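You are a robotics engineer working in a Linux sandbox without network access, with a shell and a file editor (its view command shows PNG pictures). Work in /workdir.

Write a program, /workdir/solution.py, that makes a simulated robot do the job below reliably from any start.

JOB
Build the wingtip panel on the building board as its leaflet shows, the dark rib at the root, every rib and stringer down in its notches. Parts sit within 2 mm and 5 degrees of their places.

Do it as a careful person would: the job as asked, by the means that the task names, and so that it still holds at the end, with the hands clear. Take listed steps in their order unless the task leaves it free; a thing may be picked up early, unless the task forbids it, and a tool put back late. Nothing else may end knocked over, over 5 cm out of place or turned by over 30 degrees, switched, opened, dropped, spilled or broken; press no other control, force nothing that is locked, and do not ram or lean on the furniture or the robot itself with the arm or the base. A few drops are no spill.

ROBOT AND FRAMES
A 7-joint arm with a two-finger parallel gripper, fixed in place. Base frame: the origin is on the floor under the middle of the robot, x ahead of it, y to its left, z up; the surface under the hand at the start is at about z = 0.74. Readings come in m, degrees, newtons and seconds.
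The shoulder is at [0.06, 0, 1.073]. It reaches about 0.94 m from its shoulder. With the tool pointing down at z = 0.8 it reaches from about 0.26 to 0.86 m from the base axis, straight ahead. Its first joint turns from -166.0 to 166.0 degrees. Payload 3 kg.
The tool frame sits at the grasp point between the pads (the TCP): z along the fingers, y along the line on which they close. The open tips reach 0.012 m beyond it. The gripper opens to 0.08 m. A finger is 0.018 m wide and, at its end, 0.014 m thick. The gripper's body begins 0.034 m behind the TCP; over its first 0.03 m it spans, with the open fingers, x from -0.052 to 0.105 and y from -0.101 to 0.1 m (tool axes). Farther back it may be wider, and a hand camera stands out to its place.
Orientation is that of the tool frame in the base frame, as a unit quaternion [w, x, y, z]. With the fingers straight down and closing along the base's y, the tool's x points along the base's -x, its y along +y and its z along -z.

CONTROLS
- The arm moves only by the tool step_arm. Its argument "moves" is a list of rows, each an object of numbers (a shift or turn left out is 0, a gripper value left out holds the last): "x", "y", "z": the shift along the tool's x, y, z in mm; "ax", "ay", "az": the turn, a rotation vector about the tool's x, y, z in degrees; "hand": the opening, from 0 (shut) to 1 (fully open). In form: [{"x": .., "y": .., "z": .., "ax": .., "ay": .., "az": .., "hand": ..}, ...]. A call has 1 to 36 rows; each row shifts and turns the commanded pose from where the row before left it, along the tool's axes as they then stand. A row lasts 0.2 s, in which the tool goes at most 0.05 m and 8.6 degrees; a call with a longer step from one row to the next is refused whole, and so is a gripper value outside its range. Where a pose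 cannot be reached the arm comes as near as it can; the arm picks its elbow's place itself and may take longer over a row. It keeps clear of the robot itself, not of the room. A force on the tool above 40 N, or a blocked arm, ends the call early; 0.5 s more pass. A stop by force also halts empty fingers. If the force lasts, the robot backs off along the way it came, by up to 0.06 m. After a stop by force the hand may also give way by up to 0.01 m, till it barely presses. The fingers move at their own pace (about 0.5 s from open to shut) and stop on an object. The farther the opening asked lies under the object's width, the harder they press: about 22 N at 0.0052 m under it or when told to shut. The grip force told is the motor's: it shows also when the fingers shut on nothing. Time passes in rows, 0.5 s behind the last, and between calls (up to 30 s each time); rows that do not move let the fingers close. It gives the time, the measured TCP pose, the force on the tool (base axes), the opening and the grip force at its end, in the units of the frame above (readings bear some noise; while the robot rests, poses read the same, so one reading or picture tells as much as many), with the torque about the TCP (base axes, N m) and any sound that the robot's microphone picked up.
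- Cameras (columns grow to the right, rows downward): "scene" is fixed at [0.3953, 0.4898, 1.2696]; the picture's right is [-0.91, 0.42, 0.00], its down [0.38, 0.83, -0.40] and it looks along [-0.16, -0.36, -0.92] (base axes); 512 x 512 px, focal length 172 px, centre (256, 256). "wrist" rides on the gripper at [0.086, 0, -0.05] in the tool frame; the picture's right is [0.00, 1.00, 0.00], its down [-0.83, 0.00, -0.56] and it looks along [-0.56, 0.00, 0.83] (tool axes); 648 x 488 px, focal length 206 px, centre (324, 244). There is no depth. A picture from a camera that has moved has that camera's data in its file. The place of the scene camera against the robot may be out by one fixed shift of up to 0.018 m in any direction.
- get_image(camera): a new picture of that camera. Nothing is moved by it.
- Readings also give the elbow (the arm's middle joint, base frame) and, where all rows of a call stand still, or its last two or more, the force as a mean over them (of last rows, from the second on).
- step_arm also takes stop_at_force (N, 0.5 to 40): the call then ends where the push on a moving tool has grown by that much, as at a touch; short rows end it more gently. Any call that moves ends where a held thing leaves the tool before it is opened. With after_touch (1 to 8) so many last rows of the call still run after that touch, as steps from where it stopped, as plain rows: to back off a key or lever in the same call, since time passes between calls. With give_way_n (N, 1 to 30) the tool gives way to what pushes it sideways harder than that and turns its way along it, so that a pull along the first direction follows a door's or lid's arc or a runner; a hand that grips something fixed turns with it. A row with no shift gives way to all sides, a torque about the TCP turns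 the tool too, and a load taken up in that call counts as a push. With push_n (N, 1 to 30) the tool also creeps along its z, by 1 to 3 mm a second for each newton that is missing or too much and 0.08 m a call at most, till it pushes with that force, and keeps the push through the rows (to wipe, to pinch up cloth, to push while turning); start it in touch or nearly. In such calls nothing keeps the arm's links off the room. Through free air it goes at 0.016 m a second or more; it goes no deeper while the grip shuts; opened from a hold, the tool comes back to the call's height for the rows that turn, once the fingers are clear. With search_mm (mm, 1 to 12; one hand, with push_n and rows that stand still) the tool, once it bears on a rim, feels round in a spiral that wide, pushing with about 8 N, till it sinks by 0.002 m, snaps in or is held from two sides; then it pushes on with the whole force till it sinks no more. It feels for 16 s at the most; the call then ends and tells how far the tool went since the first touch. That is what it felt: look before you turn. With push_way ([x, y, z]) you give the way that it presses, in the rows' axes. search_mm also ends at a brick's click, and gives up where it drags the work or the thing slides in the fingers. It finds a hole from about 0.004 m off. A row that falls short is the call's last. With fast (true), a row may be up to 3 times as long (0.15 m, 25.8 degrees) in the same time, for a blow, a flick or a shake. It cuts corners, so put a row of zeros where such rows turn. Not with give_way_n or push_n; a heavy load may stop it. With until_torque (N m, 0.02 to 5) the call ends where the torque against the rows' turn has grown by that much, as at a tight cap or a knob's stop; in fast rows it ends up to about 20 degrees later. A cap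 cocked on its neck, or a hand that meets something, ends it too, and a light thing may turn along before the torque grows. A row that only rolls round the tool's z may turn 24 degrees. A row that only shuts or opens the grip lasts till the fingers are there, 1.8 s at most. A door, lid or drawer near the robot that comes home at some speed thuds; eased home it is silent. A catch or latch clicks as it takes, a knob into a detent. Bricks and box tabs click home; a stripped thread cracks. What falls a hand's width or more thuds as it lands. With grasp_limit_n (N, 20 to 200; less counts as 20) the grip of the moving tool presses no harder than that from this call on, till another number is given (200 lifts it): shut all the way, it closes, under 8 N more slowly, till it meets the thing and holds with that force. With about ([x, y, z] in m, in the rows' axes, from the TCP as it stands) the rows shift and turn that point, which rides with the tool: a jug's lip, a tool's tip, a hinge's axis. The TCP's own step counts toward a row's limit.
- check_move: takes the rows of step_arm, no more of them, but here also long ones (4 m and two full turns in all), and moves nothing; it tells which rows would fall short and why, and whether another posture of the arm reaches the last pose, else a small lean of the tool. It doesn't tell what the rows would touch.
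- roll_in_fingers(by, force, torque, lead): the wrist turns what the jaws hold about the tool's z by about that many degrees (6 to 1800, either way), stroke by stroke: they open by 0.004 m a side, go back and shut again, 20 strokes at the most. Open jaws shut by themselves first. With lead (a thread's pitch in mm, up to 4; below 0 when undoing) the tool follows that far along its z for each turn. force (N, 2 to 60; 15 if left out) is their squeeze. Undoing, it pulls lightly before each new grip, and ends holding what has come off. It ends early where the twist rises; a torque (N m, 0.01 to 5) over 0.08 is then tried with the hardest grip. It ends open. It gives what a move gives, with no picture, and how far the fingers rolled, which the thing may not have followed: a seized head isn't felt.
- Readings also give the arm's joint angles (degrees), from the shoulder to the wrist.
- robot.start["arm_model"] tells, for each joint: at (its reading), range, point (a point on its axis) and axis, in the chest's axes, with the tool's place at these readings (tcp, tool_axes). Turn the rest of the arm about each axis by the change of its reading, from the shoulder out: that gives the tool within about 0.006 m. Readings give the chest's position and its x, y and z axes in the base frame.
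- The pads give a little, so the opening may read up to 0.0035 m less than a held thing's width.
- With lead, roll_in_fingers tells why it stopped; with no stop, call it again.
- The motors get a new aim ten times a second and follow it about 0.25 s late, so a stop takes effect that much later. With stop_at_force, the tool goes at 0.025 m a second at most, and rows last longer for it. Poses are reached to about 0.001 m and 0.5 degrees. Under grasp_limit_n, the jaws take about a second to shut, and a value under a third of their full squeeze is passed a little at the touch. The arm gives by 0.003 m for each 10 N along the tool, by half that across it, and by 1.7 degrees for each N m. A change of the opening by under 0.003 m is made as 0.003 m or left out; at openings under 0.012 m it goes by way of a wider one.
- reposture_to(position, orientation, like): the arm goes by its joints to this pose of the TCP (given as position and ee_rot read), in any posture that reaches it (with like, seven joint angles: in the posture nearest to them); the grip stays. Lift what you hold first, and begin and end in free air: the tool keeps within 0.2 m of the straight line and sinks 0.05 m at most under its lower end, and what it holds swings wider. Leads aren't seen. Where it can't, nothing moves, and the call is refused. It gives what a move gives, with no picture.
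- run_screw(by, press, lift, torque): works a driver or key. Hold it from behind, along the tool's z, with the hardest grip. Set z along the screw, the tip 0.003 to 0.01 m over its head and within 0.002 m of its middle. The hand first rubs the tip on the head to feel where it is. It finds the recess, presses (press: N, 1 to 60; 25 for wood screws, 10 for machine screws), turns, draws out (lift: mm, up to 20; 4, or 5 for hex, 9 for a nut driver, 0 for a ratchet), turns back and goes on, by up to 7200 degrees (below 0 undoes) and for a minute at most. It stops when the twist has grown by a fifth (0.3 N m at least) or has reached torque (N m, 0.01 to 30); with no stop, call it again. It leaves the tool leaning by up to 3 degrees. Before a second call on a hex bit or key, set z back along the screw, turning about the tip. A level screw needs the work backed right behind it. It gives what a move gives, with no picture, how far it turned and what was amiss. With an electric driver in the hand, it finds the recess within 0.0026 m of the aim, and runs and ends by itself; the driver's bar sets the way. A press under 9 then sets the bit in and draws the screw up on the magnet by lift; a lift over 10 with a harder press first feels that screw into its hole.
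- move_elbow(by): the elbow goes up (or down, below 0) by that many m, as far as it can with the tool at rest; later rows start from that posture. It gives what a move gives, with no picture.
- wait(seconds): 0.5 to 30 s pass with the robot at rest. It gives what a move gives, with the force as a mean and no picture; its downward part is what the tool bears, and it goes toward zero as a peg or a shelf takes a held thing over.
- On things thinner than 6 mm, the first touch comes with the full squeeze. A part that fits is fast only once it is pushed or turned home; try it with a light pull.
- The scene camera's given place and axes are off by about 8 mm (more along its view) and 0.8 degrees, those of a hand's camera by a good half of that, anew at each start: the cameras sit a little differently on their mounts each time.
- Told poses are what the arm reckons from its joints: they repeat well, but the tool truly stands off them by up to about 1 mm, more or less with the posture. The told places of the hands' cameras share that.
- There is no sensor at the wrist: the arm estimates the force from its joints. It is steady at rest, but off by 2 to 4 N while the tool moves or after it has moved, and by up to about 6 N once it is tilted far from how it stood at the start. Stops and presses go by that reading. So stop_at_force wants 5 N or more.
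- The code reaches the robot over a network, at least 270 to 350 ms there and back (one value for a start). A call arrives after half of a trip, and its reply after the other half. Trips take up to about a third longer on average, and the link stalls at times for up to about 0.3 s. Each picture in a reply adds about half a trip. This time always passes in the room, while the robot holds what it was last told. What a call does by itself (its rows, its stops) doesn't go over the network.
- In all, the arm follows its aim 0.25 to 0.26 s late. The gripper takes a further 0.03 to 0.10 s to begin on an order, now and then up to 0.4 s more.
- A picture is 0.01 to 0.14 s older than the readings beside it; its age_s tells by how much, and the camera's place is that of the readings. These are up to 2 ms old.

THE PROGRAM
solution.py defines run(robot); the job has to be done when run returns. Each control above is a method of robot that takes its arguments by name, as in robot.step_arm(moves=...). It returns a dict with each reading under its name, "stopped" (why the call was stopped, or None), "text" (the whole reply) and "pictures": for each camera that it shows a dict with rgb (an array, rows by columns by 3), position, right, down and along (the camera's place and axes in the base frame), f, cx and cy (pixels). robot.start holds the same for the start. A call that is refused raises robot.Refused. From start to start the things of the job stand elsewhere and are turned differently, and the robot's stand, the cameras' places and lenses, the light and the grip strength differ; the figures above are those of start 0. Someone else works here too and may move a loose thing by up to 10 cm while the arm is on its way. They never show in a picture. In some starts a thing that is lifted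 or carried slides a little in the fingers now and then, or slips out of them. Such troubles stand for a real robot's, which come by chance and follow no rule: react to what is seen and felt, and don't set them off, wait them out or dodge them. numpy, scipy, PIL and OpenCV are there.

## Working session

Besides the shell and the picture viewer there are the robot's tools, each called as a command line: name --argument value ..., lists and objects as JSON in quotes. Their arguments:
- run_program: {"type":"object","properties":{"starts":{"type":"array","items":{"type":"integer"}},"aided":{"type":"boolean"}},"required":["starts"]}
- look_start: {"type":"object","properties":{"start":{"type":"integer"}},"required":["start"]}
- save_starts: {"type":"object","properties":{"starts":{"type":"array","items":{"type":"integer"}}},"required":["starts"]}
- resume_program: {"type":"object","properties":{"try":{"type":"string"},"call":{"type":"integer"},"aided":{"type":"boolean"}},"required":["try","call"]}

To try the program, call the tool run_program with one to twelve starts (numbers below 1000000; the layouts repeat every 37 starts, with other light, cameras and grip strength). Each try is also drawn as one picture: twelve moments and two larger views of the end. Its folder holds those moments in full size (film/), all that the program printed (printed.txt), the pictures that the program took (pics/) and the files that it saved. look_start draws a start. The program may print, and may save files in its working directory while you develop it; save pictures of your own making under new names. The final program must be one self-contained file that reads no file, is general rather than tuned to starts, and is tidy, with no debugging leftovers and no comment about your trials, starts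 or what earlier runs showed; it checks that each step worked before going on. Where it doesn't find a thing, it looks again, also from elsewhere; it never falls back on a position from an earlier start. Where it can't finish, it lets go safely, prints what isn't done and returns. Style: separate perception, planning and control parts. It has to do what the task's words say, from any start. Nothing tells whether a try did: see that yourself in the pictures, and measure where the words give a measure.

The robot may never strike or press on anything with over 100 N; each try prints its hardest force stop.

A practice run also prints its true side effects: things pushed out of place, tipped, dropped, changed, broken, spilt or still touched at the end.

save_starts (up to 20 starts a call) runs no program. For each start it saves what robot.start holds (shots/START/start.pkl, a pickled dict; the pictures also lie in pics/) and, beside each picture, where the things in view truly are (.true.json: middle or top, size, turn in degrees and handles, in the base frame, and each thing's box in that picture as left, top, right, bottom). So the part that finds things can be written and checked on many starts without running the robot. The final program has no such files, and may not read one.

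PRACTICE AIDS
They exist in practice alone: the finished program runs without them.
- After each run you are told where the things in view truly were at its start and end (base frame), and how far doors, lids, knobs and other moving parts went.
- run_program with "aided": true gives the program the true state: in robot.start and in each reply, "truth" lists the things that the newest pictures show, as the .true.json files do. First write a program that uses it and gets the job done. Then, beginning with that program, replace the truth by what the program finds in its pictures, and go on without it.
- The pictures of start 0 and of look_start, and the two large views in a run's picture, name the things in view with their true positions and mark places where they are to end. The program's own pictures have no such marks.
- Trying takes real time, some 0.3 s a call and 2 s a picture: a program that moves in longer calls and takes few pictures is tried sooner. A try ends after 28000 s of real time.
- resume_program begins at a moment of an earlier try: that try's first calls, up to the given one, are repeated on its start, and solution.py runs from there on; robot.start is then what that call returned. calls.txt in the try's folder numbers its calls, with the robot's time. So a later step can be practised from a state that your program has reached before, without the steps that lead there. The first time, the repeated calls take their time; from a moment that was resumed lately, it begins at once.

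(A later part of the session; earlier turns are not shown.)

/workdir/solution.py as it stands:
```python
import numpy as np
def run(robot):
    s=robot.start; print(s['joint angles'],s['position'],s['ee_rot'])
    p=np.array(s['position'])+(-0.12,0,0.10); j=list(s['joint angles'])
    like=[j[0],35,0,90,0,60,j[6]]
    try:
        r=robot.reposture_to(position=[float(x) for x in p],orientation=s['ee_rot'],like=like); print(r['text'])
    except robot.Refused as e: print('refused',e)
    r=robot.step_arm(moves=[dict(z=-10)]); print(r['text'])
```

```bash
cd /workdir; ls; wc -l dev/*.py; cat build.py; cat dev/a_geometry.py
```

```text
__pycache__
an.py
ba1.py
ba2.py
build.py
dev
ed.py
lay.py
lib.py
mont.py
mot.py
p1.py
p2.py
p3.py
pics
rg.sh
runs
shots
shp.py
sl.sh
slides.py
sm.py
solution.py
start0
sv.py
t1.py
t10.py
t11.py
t12.py
t13.py
t14.py
t15.py
t16.py
t17.py
t18.py
t19.py
t2.py
t20.py
t21.py
t22.py
t23.py
t24.py
t3.py
t4.py
t5.py
t6.py
t7.py
t8.py
t9.py
tp.py
v
   208 dev/a_geometry.py
   148 dev/b_models.py
    40 dev/base.py
   255 dev/c_fit.py
   339 dev/d_find.py
    37 dev/dbg.py
    22 dev/e1.py
    39 dev/e2.py
    32 dev/e3.py
    21 dev/e4.py
    12 dev/e5.py
    36 dev/e6.py
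    31 dev/e7.py
    16 dev/e8.py
     2 dev/e8a.py
   173 dev/e_plan.py
   128 dev/f_control.py
   367 dev/g_job.py
    59 dev/x.py
  1965 total
import sys,glob
src=''.join(open(f).read().rstrip('\n')+'\n\n\n' for f in sorted(glob.glob('/workdir/dev/[a-y]_*.py'))).rstrip('\n')+'\n'
for extra in sys.argv[1:]: src+='\n\n'+open('/workdir/dev/'+extra).read()
open('/workdir/solution.py','w').write(src)
"""Builds the wingtip panel on its building board.

Lengths are in mm and angles in degrees, except at the robot's interface.  A pose is a
4 x 4 matrix.  A part's frame has its origin in the middle of its foot, x along its length
and z up.  The board's frame lies in the plan, x from root to tip, y toward the leading edge.
"""
import itertools
from collections import Counter
from copy import copy
from dataclasses import dataclass, replace
from functools import cached_property

import cv2
import numpy as np
from scipy.optimize import least_squares
from scipy.spatial import cKDTree
from scipy.spatial.transform import Rotation

# ======================================================================================
# Geometry
# ======================================================================================


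def pose(x=0.0, y=0.0, z=0.0, roll=0.0, pitch=0.0, yaw=0.0):
    T = np.eye(4)
    T[:3, :3] = Rotation.from_euler("ZYX", [yaw, pitch, roll], degrees=True).as_matrix()
    T[:3, 3] = x, y, z
    return T


def from_step(step):
    """The pose for a shift and a rotation vector."""
    T = np.eye(4)
    T[:3, :3] = Rotation.from_rotvec(np.asarray(step[3:], float), degrees=True).as_matrix()
    T[:3, 3] = step[:3]
    return T


def to_step(T):
    return np.r_[T[:3, 3], Rotation.from_matrix(T[:3, :3]).as_rotvec(degrees=True)]


def inv(T):
    out = np.eye(4)
    out[:3, :3] = T[:3, :3].T
    out[:3, 3] = -T[:3, :3].T @ T[:3, 3]
    return out


def apply(T, points):
    return np.asarray(points, float) @ T[:3, :3].T + T[:3, 3]


def frame(axes, origin):
    """The pose whose axes are nearest to the given three."""
    u, _, vt = np.linalg.svd(np.column_stack(axes))
    T = np.eye(4)
    T[:3, :3], T[:3, 3] = u @ vt, origin
    return T


def shifted(T, x=0.0, y=0.0, z=0.0):
    """T moved along the base's axes."""
    return pose(x, y, z) @ T


def unit(v):
    return v / np.maximum(np.linalg.norm(v, axis=-1, keepdims=True), 1e-9)


def wrap(angle):
    return (angle + 180.0) % 360.0 - 180.0


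def yaw_of(T):
    return float(np.degrees(np.arctan2(T[1, 0], T[0, 0])))


def level(T, height):
    return pose(*T[:2, 3], height, yaw=yaw_of(T))


def rectangle(a0, a1, b0, b1):
    return [(a0, b0), (a1, b0), (a1, b1), (a0, b1)]


class Prism:
    """An outline in one coordinate plane ("xy", "xz" or "yz"), drawn out along the third axis."""

    def __init__(self, plane, outline, low, high, holes=()):
        self.plane = ["xyz".index(c) for c in plane]
        self.axis = 3 - sum(self.plane)
        self.low, self.high = low, high
        self.loops = [self._wound(outline, 1)] + [self._wound(h, -1) for h in holes]
        self.starts = np.vstack(self.loops)
        self.sides = np.vstack([np.roll(p, -1, 0) - p for p in self.loops])
        self.corners = np.vstack([self._lift(self.loops[0], h) for h in (low, high)])
        self.box = self.corners.min(0), self.corners.max(0)

    @staticmethod
    def _wound(points, sign):
        p = np.array(points, float)
        q = np.roll(p, -1, 0)
        return p if sign * np.sum(p[:, 0] * q[:, 1] - p[:, 1] * q[:, 0]) > 0 else p[::-1]

    def _lift(self, flat, height):
        out = np.zeros(np.shape(flat)[:-1] + (3,))
        out[..., self.plane], out[..., self.axis] = flat, height
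        return out

    def edges(self):
        """Each edge as its two ends and the normals of the faces that meet in it."""
        for loop in self.loops:
            side = unit(np.roll(loop, -1, 0) - loop)
            normals = self._lift(np.column_stack([side[:, 1], -side[:, 0]]), 0.0)
            for i, corner in enumerate(loop):
                following = loop[(i + 1) % len(loop)]
                yield self._lift(corner, self.low), self._lift(corner, self.high), normals[i - 1], normals[i]
                for height, sign in ((self.low, -1.0), (self.high, 1.0)):
                    cap = self._lift([0, 0], sign)
                    yield self._lift(corner, height), self._lift(following, height), normals[i], cap

    def _encloses(self, flat):
        rel = flat[:, None] - self.starts
        with np.errstate(divide="ignore", invalid="ignore"):
            share = rel[..., 1] / self.sides[:, 1]
            spans = (rel[..., 1] >= 0) != (rel[..., 1] >= self.sides[:, 1])
            return np.sum(spans & (share * self.sides[:, 0] > rel[..., 0]), 1) % 2 == 1

    def contains(self, points):
        height = points[:, self.axis]
        return (height > self.low) & (height < self.high) & self._encloses(points[:, self.plane])

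    def blocks(self, eye, points):
        """Which of the straight ways from the eye to the points pass through it."""
        way = points - eye
        way[np.abs(way) < 1e-9] = 1e-9
        a, b = (self.box[0] - eye) / way, (self.box[1] - eye) / way
        enter, leave = np.minimum(a, b).max(1).clip(0, None), np.maximum(a, b).min(1).clip(None, 1)
        hit = leave > enter
        if hit.any():
            start = (eye + way[hit] * (enter[hit, None] + 1e-6))[:, self.plane]
            run = (way[hit] * (leave - enter)[hit, None])[:, None, self.plane]
            rel = self.starts - start[:, None]
            with np.errstate(divide="ignore", invalid="ignore"):
                det = run[..., 0] * self.sides[:, 1] - run[..., 1] * self.sides[:, 0]
                s = (rel[..., 0] * self.sides[:, 1] - rel[..., 1] * self.sides[:, 0]) / det
                t = (rel[..., 0] * run[..., 1] - rel[..., 1] * run[..., 0]) / det
            hit[hit] = ((s > 0) & (s < 1) & (t >= 0) & (t <= 1)).any(1) | self._encloses(start)
        return hit


def block(x0, x1, y0, y1, z0, z1):
    return Prism("xy", rectangle(x0, x1, y0, y1), z0, z1)


class Shape:
    """A union of prisms, with sample points along its edges and along borders and lines printed on it.  Covers are
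    further prisms that hide things but show no edges."""

    def __init__(self, prisms, borders=(), lines=(), covers=(), spacing=2.0):
        self.prisms, self.covers, self.spacing = prisms, list(covers), spacing
        self.corners = np.vstack([p.corners for p in prisms])
        self.low, self.high = self.corners.min(0), self.corners.max(0)
        self.middle = (self.low + self.high) / 2
        up = np.array([0.0, 0.0, 1.0])
        rows = [self._along(*edge, 0) for p in prisms for edge in p.edges()]
        rows += [self._along(a, b, up, up, kind) for kind, marks in ((1, borders), (2, lines)) for a, b in marks]
        rows = np.vstack(rows)
        point, first, second = rows[:, 0:3], rows[:, 6:9], rows[:, 9:12]
        inward_first, inward_second = (unit(a * np.sum(a * b, 1, keepdims=True) - b)
                                       for a, b in ((first, second), (second, first)))
        covered = (self.contains(point + 0.02 * first + 0.2 * inward_first)
                   | self.contains(point + 0.02 * second + 0.2 * inward_second))
        rows, self.inward = rows[~covered], (inward_first[~covered], inward_second[~covered])
        self.points, self.tangents = rows[:, 0:3], rows[:, 3:6]
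        self.normals = rows[:, 6:9], rows[:, 9:12]
        self.lengths, self.is_line = rows[:, 12], rows[:, 13] == 2
        self.is_sharp = (rows[:, 13] > 0) | (np.sum(self.normals[0] * self.normals[1], 1) < 0.6)

    def _along(self, a, b, first, second, kind):
        a, b = np.asarray(a, float), np.asarray(b, float)
        length = np.linalg.norm(b - a)
        count = int(round(length / self.spacing)) if length > 1.5 else 0
        points = a + np.outer((np.arange(count) + 0.5) / max(count, 1), b - a)
        rest = np.r_[unit(b - a), first, second, length / max(count, 1), kind]
        return np.hstack([points, np.tile(rest, (count, 1))])

    def contains(self, points):
        return np.any([p.contains(points) for p in self.prisms], 0)

    def blocks(self, eye, points):
        return np.any([p.blocks(eye, points) for p in self.prisms + self.covers], 0)


@dataclass(eq=False)
class Body:
    shape: Shape
    pose: np.ndarray

    is_pale = False

    def at(self, T):
        return replace(self, pose=T)

    def moved(self, T):
        return self.at(T @ self.pose)
```

```bash
cd /workdir; cat dev/b_models.py dev/c_fit.py
```

```text
# ======================================================================================
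# The kit, the furniture of the job and the gripper
# ======================================================================================

STATIONS = (-140.0, -84.0, -28.0, 28.0, 84.0, 140.0)
HALF_SPAN, HALF_CHORD = 158.0, 71.5
NOTCH = 4.6
TABLE_Z = 740.0
BOARD_THICKNESS, PAPER, BRACKET_HEIGHT, REST_HEIGHT, RACK_FLOOR = 16.0, 0.8, 9.0, 14.0, 8.0
BOARD_Z = TABLE_Z + BOARD_THICKNESS
LANES = {"trailing edge": (-75.0, 22.0), "leading edge": (73.0, 16.0), "spar": (19.0, 6.0)}
STRINGER_SEATS = ((-21.0, 16.0), (43.9, 21.9))
NOTCH_RIM, LEAD_IN = 5.2, 1.6
RACK_SLOTS = (-85.0, -51.0, -17.0, 17.0, 51.0, 85.0)
LEAFLET_SIZE, LEAFLET_LEAN = (420.0, 193.0, 265.0), 30.0


def notched_strip(whole, notched):
    cuts = [-HALF_SPAN] + [x + side * NOTCH / 2 for x in STATIONS for side in (-1, 1)] + [HALF_SPAN]
    return Shape([whole] + [Prism("yz", notched, a, b) for a, b in zip(cuts[::2], cuts[1::2])])


def leading_edge_shape():
    nose = [(-1, 0), (4.3, 0), (7, 2), (8, 6), (7, 10.5), (3.3, 13.9), (-1, 16.4)]
    return notched_strip(Prism("yz", nose, -HALF_SPAN, HALF_SPAN), [(-8, 0), (-1, 0), (-1, 16.4), (-8, 19)])


def trailing_edge_shape():
    tail = [(-11, 0), (3, 0), (3, 8.5), (-11, 4)]
    return notched_strip(Prism("yz", tail, -HALF_SPAN, HALF_SPAN), [(3, 0), (11, 0), (11, 10.8), (3, 8.5)])


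def spar_shape():
    return notched_strip(block(-HALF_SPAN, HALF_SPAN, -3, 3, 0, 11), rectangle(-3, 3, 11, 22))


def rib_shape():
    outline = [(-71.5, 0), (-71.5, 8.35), (-24.45, 21.45), (-24.45, 15.9), (-17.55, 15.9), (-17.55, 23.1), (2, 27.6),
               (25, 29.9), (40.55, 28.3), (40.55, 21.85), (47.35, 21.85), (47.35, 26.95), (58.5, 24.1),
               (71.5, 16.8), (71.5, 0), (22.3, 0), (22.3, 11.15), (15.75, 11.15), (15.75, 0)]
    turn = np.radians(np.arange(0, 360, 30))
    holes = [np.column_stack([x + r * np.cos(turn), z + r * np.sin(turn)])
             for x, z, r in ((-36.9, 8.8, 4.1), (-1, 12.8, 7.1), (32, 12.8, 5.1))]
    return Shape([Prism("xz", outline, -2.12, 2.12, holes)], spacing=1.0)


def board_shape():
    prisms = [block(-180, 180, -106, 104, -BOARD_THICKNESS, -0.1)]
    lines = [((x + side, -71, PAPER), (x + side, 71, PAPER)) for x in STATIONS for side in (-2, 2)]
    for middle, width in LANES.values():
        gap, out = width / 2 + 0.45, width / 2 + 6.3
        bracket = [(147.8, gap), (147.8, out), (169.7, out), (169.7, -out),
                   (147.8, -out), (147.8, -gap), (158.5, -gap), (158.5, gap)]
        prisms += [Prism("xy", [(end * x, middle + y) for x, y in bracket], PAPER, BRACKET_HEIGHT) for end in (-1, 1)]
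        lines += [((-145, y, PAPER), (145, y, PAPER)) for y in (middle - width / 2, middle + width / 2)]
    paper = [(x, y, PAPER) for x, y in rectangle(-175.15, 175.15, -101.15, 99.15)]
    return Shape(prisms, list(zip(paper, paper[1:] + paper[:1])), lines, covers=[block(-175, 175, -101, 99, -1, PAPER - 0.1)])


def rack_shape():
    """The ribs stand along its x."""
    rails = [block(x - 2.4, x + 2.4, -100, 100, 7.2, 11.5) for x in (-77.1, 77.1)]
    return Shape([block(-80.8, 80.8, -100, 100, 0, 7.2)] + rails)


def leaflet_shape():
    """Its origin is the middle of the sheet's lower edge; the sheet leans back toward y."""
    width, _, height = LEAFLET_SIZE
    back = height * np.tan(np.radians(LEAFLET_LEAN))
    return Shape([Prism("yz", [(0, 0), (1, 0), (back + 1, height), (back, height)], -width / 2, width / 2)])


def gripper_bodies(tool, opening):
    return [Body(FINGER, tool @ pose(yaw=turn) @ pose(y=opening / 2)) for turn in (0, 180)] + [Body(PALM, tool)]


LEADING_EDGE, TRAILING_EDGE, SPAR, RIB = leading_edge_shape(), trailing_edge_shape(), spar_shape(), rib_shape()
STRINGER = Shape([block(-HALF_SPAN, HALF_SPAN, -3, 3, 0, 6)])
BOARD, RACK, LEAFLET = board_shape(), rack_shape(), leaflet_shape()
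FINGER = Shape([Prism("yz", [(-0.7, 13), (15.5, 13), (15.5, -4), (28, -20), (28, -36), (9, -36), (9, -20),
                             (6, -7), (-0.7, -7)], -10.5, 10.5)])
PALM = Shape([block(-30, 30, -101, 101, -60, -35)])


@dataclass(eq=False)
class Kind:
    """crest: the x, z, length and width of the top as it shows from above.  grip: the TCP's x and z in the part's
    frame.  entry: how far over its seat the part begins to engage.  grip_shifts: how far toward the hand camera the
    grip may be moved, the best first.  rolls: how far the part may lean as it goes into its seat."""
    name: str
    shape: Shape
    width: float
    crest: tuple
    grip: tuple
    entry: float
    grip_shifts: tuple = (0, -28, 28, -56, 56)
    rolls: tuple = (0, -3, 3, -6, 6)
    symmetric: bool = False
    tolerance: float = 0.28
    play: tuple = (1.0, 0.7, 1.0)
    caught: float = 4.0
    sides: range = range(0, 360, 30)
    feels: tuple = ((0, 0), (0, 0.5), (0, -0.5), (0.5, 0), (-0.5, 0))

    @property
    def opening(self):
        return self.width + 13.0

    def at(self, T):
        return Part(self.shape, T, self)


TRAILING = Kind("trailing edge", TRAILING_EDGE, 22.0, (0, 7.5, 316, 22), (0, 12.0), BRACKET_HEIGHT)
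LEADING = Kind("leading edge", LEADING_EDGE, 16.0, (0, 14.5, 316, 14), (0, 13.5), BRACKET_HEIGHT)
SLOTTED_SPAR = Kind("spar", SPAR, 6.0, (0, 22.0, 316, 6), (0, 20.0), BRACKET_HEIGHT, (0, -56, 56), (0,), True)
PLAIN_RIB = Kind("rib", RIB, 4.0, (0, 22.0, 143, 5), (3, 23.5), 22.0, (0,), (0,), play=(0.03, 0.03, 0.03), caught=5.0,
                 feels=((0, 0), (-0.5, 0), (0.5, 0), (-1, 0), (-0.3, 0.4), (-0.3, -0.4), (1, 0)))
DARK_RIB = replace(PLAIN_RIB, name="dark rib")
SQUARE_STRINGER = Kind("stringer", STRINGER, 6.0, (0, 6.0, 316, 6), (0, 13.0), 8.5, (63, 0, -56), (0,), True, 0.6,
                       play=(0.5, 0.03, 0.01), caught=3.5, sides=range(0, 90, 45), feels=((0, 0), (0, 0.5), (0, -0.5)))


@dataclass(eq=False)
class Part(Body):
    kind: Kind = None
    quality: float = 0.0

    @property
    def is_pale(self):
        return self.kind is not DARK_RIB


@dataclass(eq=False)
class Seat:
    """A part's place in the board's frame; once it is filled, the part's pose there as last seen."""
    kind: Kind
    place: np.ndarray
    filled: np.ndarray = None

    def __str__(self):
        return f"{self.kind.name} at x {self.place[0, 3]:.0f}, y {self.place[1, 3]:.0f} mm"


def building_order():
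    """The seats in the leaflet's order."""
    seats = [Seat(kind, pose(y=LANES[kind.name][0])) for kind in (TRAILING, LEADING, SLOTTED_SPAR)]
    seats += [Seat(PLAIN_RIB if x > STATIONS[0] else DARK_RIB, pose(x, yaw=90)) for x in STATIONS]
    return seats + [Seat(SQUARE_STRINGER, pose(y=y, z=z)) for y, z in STRINGER_SEATS]

# ======================================================================================
# Perception: fitting shapes to the edges in pictures
# ======================================================================================


PIXEL_NOISE = 0.8
DIRECTIONS = np.float32([(np.cos(turn), np.sin(turn)) for turn in np.arange(8) * np.pi / 8])


def woodiness(rgb):
    return rgb[..., 1] - 0.75 * rgb[..., 2]


class View:
    """A picture, with the camera's pose as told and as corrected."""

    def __init__(self, picture):
        self.rgb = cv2.GaussianBlur(picture["rgb"].astype(np.float32), (0, 0), 0.6)
        self.size = np.array(self.rgb.shape[1::-1])
        self.focal = picture["f"]
        self.centre = np.array([picture["cx"], picture["cy"]]) - 0.5
        self.told = frame([picture[k] for k in ("right", "down", "along")], 1000 * np.asarray(picture["position"]))
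        self.pose, self.tool, self.gripper = self.told, None, []

    def project(self, points):
        """The pixels and depths of points in the base frame."""
        local = apply(inv(self.pose), points)
        return self.focal * local[..., :2] / np.maximum(local[..., 2:], 1.0) + self.centre, local[..., 2]

    def colours(self, pixels):
        flat = np.clip(pixels, -9, 9999).reshape(len(pixels), -1, 2).astype(np.float32)
        values = cv2.remap(self.rgb, flat[..., 0], flat[..., 1], cv2.INTER_LINEAR, borderMode=cv2.BORDER_REPLICATE)
        return values.reshape(pixels.shape[:-1] + (3,))

    @cached_property
    def edge_maps(self):
        """How much each pixel looks like an edge, a dark line, and an edge with wood ahead or behind, in each direction."""
        def change(image, dx, dy):
            return cv2.Sobel(image, -1, dx, dy, scale=1 / 8 if dx + dy == 1 else 1 / 4)

        def directed(c, s, xx, xy, yy):
            return c * c * xx + 2 * c * s * xy + s * s * yy

        gx, gy = change(self.rgb, 1, 0), change(self.rgb, 0, 1)
        slopes = [np.einsum("ijk,ijk->ij", a, b) for a, b in ((gx, gx), (gx, gy), (gy, gy))]
        bends = [change(self.rgb.mean(2), *order) for order in ((2, 0), (1, 1), (0, 2))]
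        maps = np.zeros((4, len(DIRECTIONS)) + self.rgb.shape[:2], np.int8)
        for k, (c, s) in enumerate(DIRECTIONS):
            edge = np.sqrt(directed(c, s, *slopes).clip(0)) - 0.5 * np.sqrt(directed(-s, c, *slopes).clip(0))
            line = 2 * (directed(c, s, *bends) - np.abs(directed(-s, c, *bends)))
            wood = c * woodiness(gx) + s * woodiness(gy)
            for layer, strength in enumerate((edge, line, edge - 4 * (-wood).clip(0), edge - 4 * wood.clip(0))):
                worth = 127 * strength.clip(0) / (strength.clip(0) + 12.0)
                maps[layer, k, 1:-1, 1:-1] = np.rint(worth - cv2.blur(worth, (15, 15)))[1:-1, 1:-1]
        return maps.reshape((-1,) + self.rgb.shape[:2])

    def without(self, bodies):
        """A copy whose edge maps are blind to the edges of these bodies."""
        known = np.zeros(self.rgb.shape[:2], np.uint8)
        for body in bodies:
            outline = Outline(self, [body], [b for b in bodies if b is not body])
            for column, row in outline.pixels[~outline.is_line]:
                cv2.circle(known, (round(column), round(row)), 2, 1, -1)
        twin = copy(self)
        twin.edge_maps = np.where(known, 0, self.edge_maps).astype(np.int8)
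        return twin

    def sees(self, points, bodies=(), margin=4):
        """Which points are in the picture and hidden by neither the gripper nor the bodies."""
        pixels, depth = self.project(points)
        seen = (depth > 10) & np.all((pixels > margin) & (pixels < self.size - 1 - margin), 1)
        for body in self.gripper + list(bodies):
            if seen.any():
                back = inv(body.pose)
                seen[seen] = ~body.shape.blocks(apply(back, self.pose[:3, 3]), apply(back, points[seen]))
        return seen


class Outline:
    """The edge samples of some bodies that one view shows, and where the picture has edges near them."""

    CROWDED = 2.6

    def __init__(self, view, bodies, others):
        self.view = view
        parts = [self._facing(b) for b in bodies]
        points, tangents, lifted, lengths, is_line, is_rim, to_top = (np.concatenate(c) for c in zip(*parts))
        pixels, _ = view.project(points)
        run = (view.project(points + 0.1 * tangents)[0] - pixels) / 0.1
        extent = np.linalg.norm(run, axis=1) * lengths
        keep = np.diff(np.floor(np.cumsum(np.minimum(extent / 2.5, 1.0))), prepend=0) > 0
        keep[keep] = view.sees(lifted[keep], list(bodies) + list(others))
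        self.points, self.is_line, self.pixels = points[keep], is_line[keep], pixels[keep]
        self.along = unit(run[keep])
        self.across = self.along[:, ::-1] * [-1, 1]
        self.wood_side = np.sign(np.sum((view.project(self.points + to_top[keep])[0] - self.pixels) * self.across, 1))
        self.wood_side *= to_top[keep].any(1)
        self.weights = self._uncrowded(np.maximum(extent[keep], 2.5), is_rim[keep]) * np.where(is_rim[keep], 1.0, 0.5)

    def _facing(self, body):
        shape, turn = body.shape, body.pose[:3, :3]
        to_eye = unit(apply(inv(body.pose), self.view.pose[:3, 3]) - shape.points)
        first, second = (np.sum(n * to_eye, 1) > 0 for n in shape.normals)
        keep = (first != second) | (first & shape.is_sharp)
        lifted = shape.points + 0.05 * (shape.normals[0] + shape.normals[1]) + 0.2 * to_eye
        lit = [(seen & (normals @ turn[2] > 0.6) & body.is_pale)[:, None] for seen, normals in zip((first, second), shape.normals)]
        to_top = (shape.inward[0] * lit[0] + shape.inward[1] * lit[1]) * (lit[0] != lit[1])
        return (apply(body.pose, shape.points[keep]), shape.tangents[keep] @ turn.T, apply(body.pose, lifted[keep]),
                shape.lengths[keep], shape.is_line[keep], ((first != second) | shape.is_line)[keep], to_top[keep] @ turn.T)

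    def _uncrowded(self, extent, is_rim):
        """Weights that fall where another edge runs so close by that the two blur into one."""
        weights = np.ones(len(self.pixels))
        pairs = cKDTree(self.pixels).query_pairs(7.0, output_type="ndarray") if len(weights) else np.zeros((0, 2), int)
        i, j = np.vstack([pairs, pairs[:, ::-1]]).T
        offset = self.pixels[j] - self.pixels[i]
        gap = np.abs(np.sum(offset * self.across[i], 1))
        beside = np.abs(np.sum(offset * self.along[i], 1)) < 0.6 * extent[j] + 0.5
        close = beside & (gap > 0.3) & (gap < self.CROWDED) & (np.abs(np.sum(self.along[i] * self.along[j], 1)) > 0.9)
        np.minimum.at(weights, i[close], np.where(is_rim[i[close]], 0.25, 0.05))
        return weights

    def __len__(self):
        return len(self.points)

    def _scan(self, reach):
        """Offsets across the samples, half a pixel apart, and how strong an edge or printed line is at each."""
        steps = np.arange(-reach - 2, reach + 2.25, 0.5)
        line = self.pixels[:, None] + steps[:, None] * self.across[:, None]
        profile = sum(self.view.colours(line + k * self.along[:, None]) for k in (-1, 0, 1)) / 3
        change = profile[:, 5:-3] - profile[:, 3:-5]
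        edge = (np.linalg.norm(change, axis=2) - 4 * (-self.wood_side[:, None] * woodiness(change)).clip(0)).clip(0)
        grey = profile.sum(2) / np.sqrt(3)
        dip = np.minimum(grey[:, 8:], grey[:, :-8]) - grey[:, 4:-4]
        bend = (grey[:, 7:-1] + grey[:, 1:-7]) / 2 - grey[:, 4:-4]
        return steps[4:-4], np.where(self.is_line[:, None], np.minimum(bend, 2.5 * dip).clip(0, None), edge)

    def nearest(self, spread):
        """Each sample's offset to its likeliest edge, in pixels, and how far to trust that."""
        steps, strength = self._scan(int(2 * spread + 1))
        left, middle, right = strength[:, :-2], strength[:, 1:-1], strength[:, 2:]
        score = np.sqrt(middle) * np.exp(-0.5 * (steps[1:-1] / spread) ** 2)
        score *= (middle >= left) & (middle > right) & (middle > 3.0)
        rows, best = np.arange(len(self)), score.argmax(1)
        left, middle, right = left[rows, best], middle[rows, best], right[rows, best]
        offset = steps[1:-1][best] + 0.25 * (right - left) / np.maximum(2 * middle - left - right, 1e-6)
        found = score[rows, best] > 0
        return np.where(found, offset, 0.0), found * middle ** 2 / (middle ** 2 + 7.0 ** 2)

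    def rates(self, T):
        """How far each sample moves across its edge for a step of the bodies in the frame T."""
        local = apply(inv(self.view.pose), self.points)
        slope = np.column_stack([self.across, -np.sum(self.across * local[:, :2], 1) / local[:, 2]])
        slope = (self.view.focal / local[:, 2:] * slope) @ self.view.pose[:3, :3].T @ T[:3, :3]
        return np.hstack([slope, np.radians(np.cross(apply(inv(T), self.points), slope))])

    def merits(self, T, steps):
        """How well the samples would lie on edges after each step of the bodies in the frame T."""
        view, own = self.view, apply(inv(T), self.points)
        motions = np.concatenate([np.tile(np.eye(3), (len(self), 1, 1)), np.radians(np.cross(np.eye(3), own[:, None]))], 1)
        to_camera = inv(view.pose) @ T
        motions = (motions @ to_camera[:3, :3].T).astype(np.float32)
        x, y, z = (place[:, None] + motion @ steps.T.astype(np.float32)
                   for place, motion in zip(apply(to_camera, own).T.astype(np.float32), np.moveaxis(motions, 2, 0)))
        column, row = (np.clip(view.focal * a / z + float(middle + 0.5), 0, int(size) - 1).astype(np.int32)
                       for a, middle, size in zip((x, y), view.centre, view.size))
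        direction = np.abs(self.across @ DIRECTIONS.T).argmax(1)
        side = self.wood_side * np.sum(self.across * DIRECTIONS[direction], 1)
        layer = direction + len(DIRECTIONS) * np.select([self.is_line, side > 0, side < 0], [1, 2, 3])
        return self.weights @ view.edge_maps[layer[:, None], row, column]


@dataclass
class Fit:
    pose: np.ndarray
    support: float = 0.0
    lengthwise: float = 0.0
    samples: float = 0.0

    @property
    def quality(self):
        return (self.support + self.lengthwise) / 2


def slide(outlines, T, axes, spans):
    """The step along the given axes, within their spans, that lays the samples best on edges."""
    speeds = np.percentile(np.abs(np.vstack([o.rates(T)[:, axes] for o in outlines])), 99, axis=0)
    counts = np.clip(spans * speeds / (0.45 * len(axes)), 1, 40).astype(int)
    grids = [np.linspace(-span, span, 2 * count + 1) for span, count in zip(spans, counts)]
    steps = np.zeros((np.prod([len(g) for g in grids]), 6))
    steps[:, axes] = list(itertools.product(*grids))
    score = np.concatenate([sum(o.merits(T, batch) for o in outlines) for batch in np.array_split(steps, len(steps) // 600 + 1)])
    return steps[np.argmax(score - 0.01 * np.ptp(score) * np.sum((steps[:, axes] / spans) ** 2, 1))]


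def fit(views, bodies, leeway, others=(), search=(), expected=None, rounds=(3.0, 1.5, 1.0), lever=np.eye(4)):
    """Moves the bodies as one until their edges lie on the pictures' edges; gives the first body's pose.

    leeway: how far that pose may be off the expected one, for each axis of a step.
    search: pairs of axes and spans to be tried exhaustively first, one after another.
    lever: the frame in which the steps are taken, posed in the first body's.
    """
    T = start = bodies[0].pose @ lever
    expected = start if expected is None else expected @ lever
    stiffness = np.diag(1.0 / np.square(leeway))

    def outlines_at(T):
        placed = [b.moved(T @ inv(start)) for b in bodies]
        return [o for o in (Outline(v, placed, others) for v in views) if len(o) > 3]

    for axes, spans in search:
        outlines = outlines_at(T)
        if outlines:
            T = T @ from_step(slide(outlines, T, list(axes), np.array(spans, float)))
    support = lengthwise = samples = 0.0
    for spread in rounds:
        outlines = outlines_at(T)
        if not outlines:
            return Fit(T @ inv(lever))
        rates = np.vstack([o.rates(T) for o in outlines])
        weights = np.concatenate([o.weights for o in outlines])
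        offsets, trust = np.hstack([o.nearest(spread) for o in outlines])
        astray, step = to_step(inv(expected) @ T), np.zeros(6)
        for scale in spread * np.array([1.0, 0.6, 0.4, 0.4]):
            w = weights * trust / (1 + ((offsets - rates @ step) / scale) ** 2) ** 2 / PIXEL_NOISE ** 2
            information = rates.T @ (rates * w[:, None])
            step = np.linalg.solve(information + stiffness, rates.T @ (w * offsets) - stiffness @ astray)
        T = T @ from_step(step)
        met = weights * (trust > 0.25) * np.exp(-0.5 * ((offsets - rates @ step) / 0.7) ** 2)
        crosswise = np.abs(rates[:, 0]) > 0.3 * np.linalg.norm(rates[:, :3], axis=1)
        samples = weights.sum()
        support, lengthwise = met.sum() / samples, met[crosswise].sum() / (weights[crosswise].sum() + 1.0)
    return Fit(T @ inv(lever), support, lengthwise, samples)


def calibrate(views, expected):
    """The hand camera's true place on its mount, the board's pose, and the misfit, from views of the board."""
    def misfit(x):
        correction, board = from_step(x[:6]), expected @ from_step(x[6:])
        apart = [to_step(inv(board) @ told @ correction @ T) / (0.3, 0.3, 0.4, 0.15, 0.15, 0.06) for told, T in sights]
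        return np.concatenate(apart + [x / (5, 5, 5, 0.7, 0.7, 0.7, 50, 50, 0.5, 0.05, 0.05, 20)])

    x = np.zeros(12)
    for heights, reach in (((-9, -3, 3, 9), 25), ((0,), 6)):
        board, search = expected @ from_step(x[6:]), [((0, 1), (reach, reach)), ((1, 5), (4, 2))]
        fits = [max((fit([view], [Body(BOARD, shifted(board, z=z))], (20, 20, 10, 1, 1, 2), (), search)
                     for z in heights), key=lambda f: f.support) for view in views]
        best = max(f.support for f in fits)
        sights = [(v.told, inv(v.pose) @ f.pose) for v, f in zip(views, fits) if f.support > 0.85 * best]
        x = least_squares(misfit, x, loss="soft_l1", f_scale=2.0).x
        for view in views:
            view.pose = view.told @ from_step(x[:6])
    error = np.sqrt(np.mean(misfit(x) ** 2)) if len(sights) > 2 and best > 0.7 else np.inf
    return from_step(x[:6]), expected @ from_step(x[6:]), error
```

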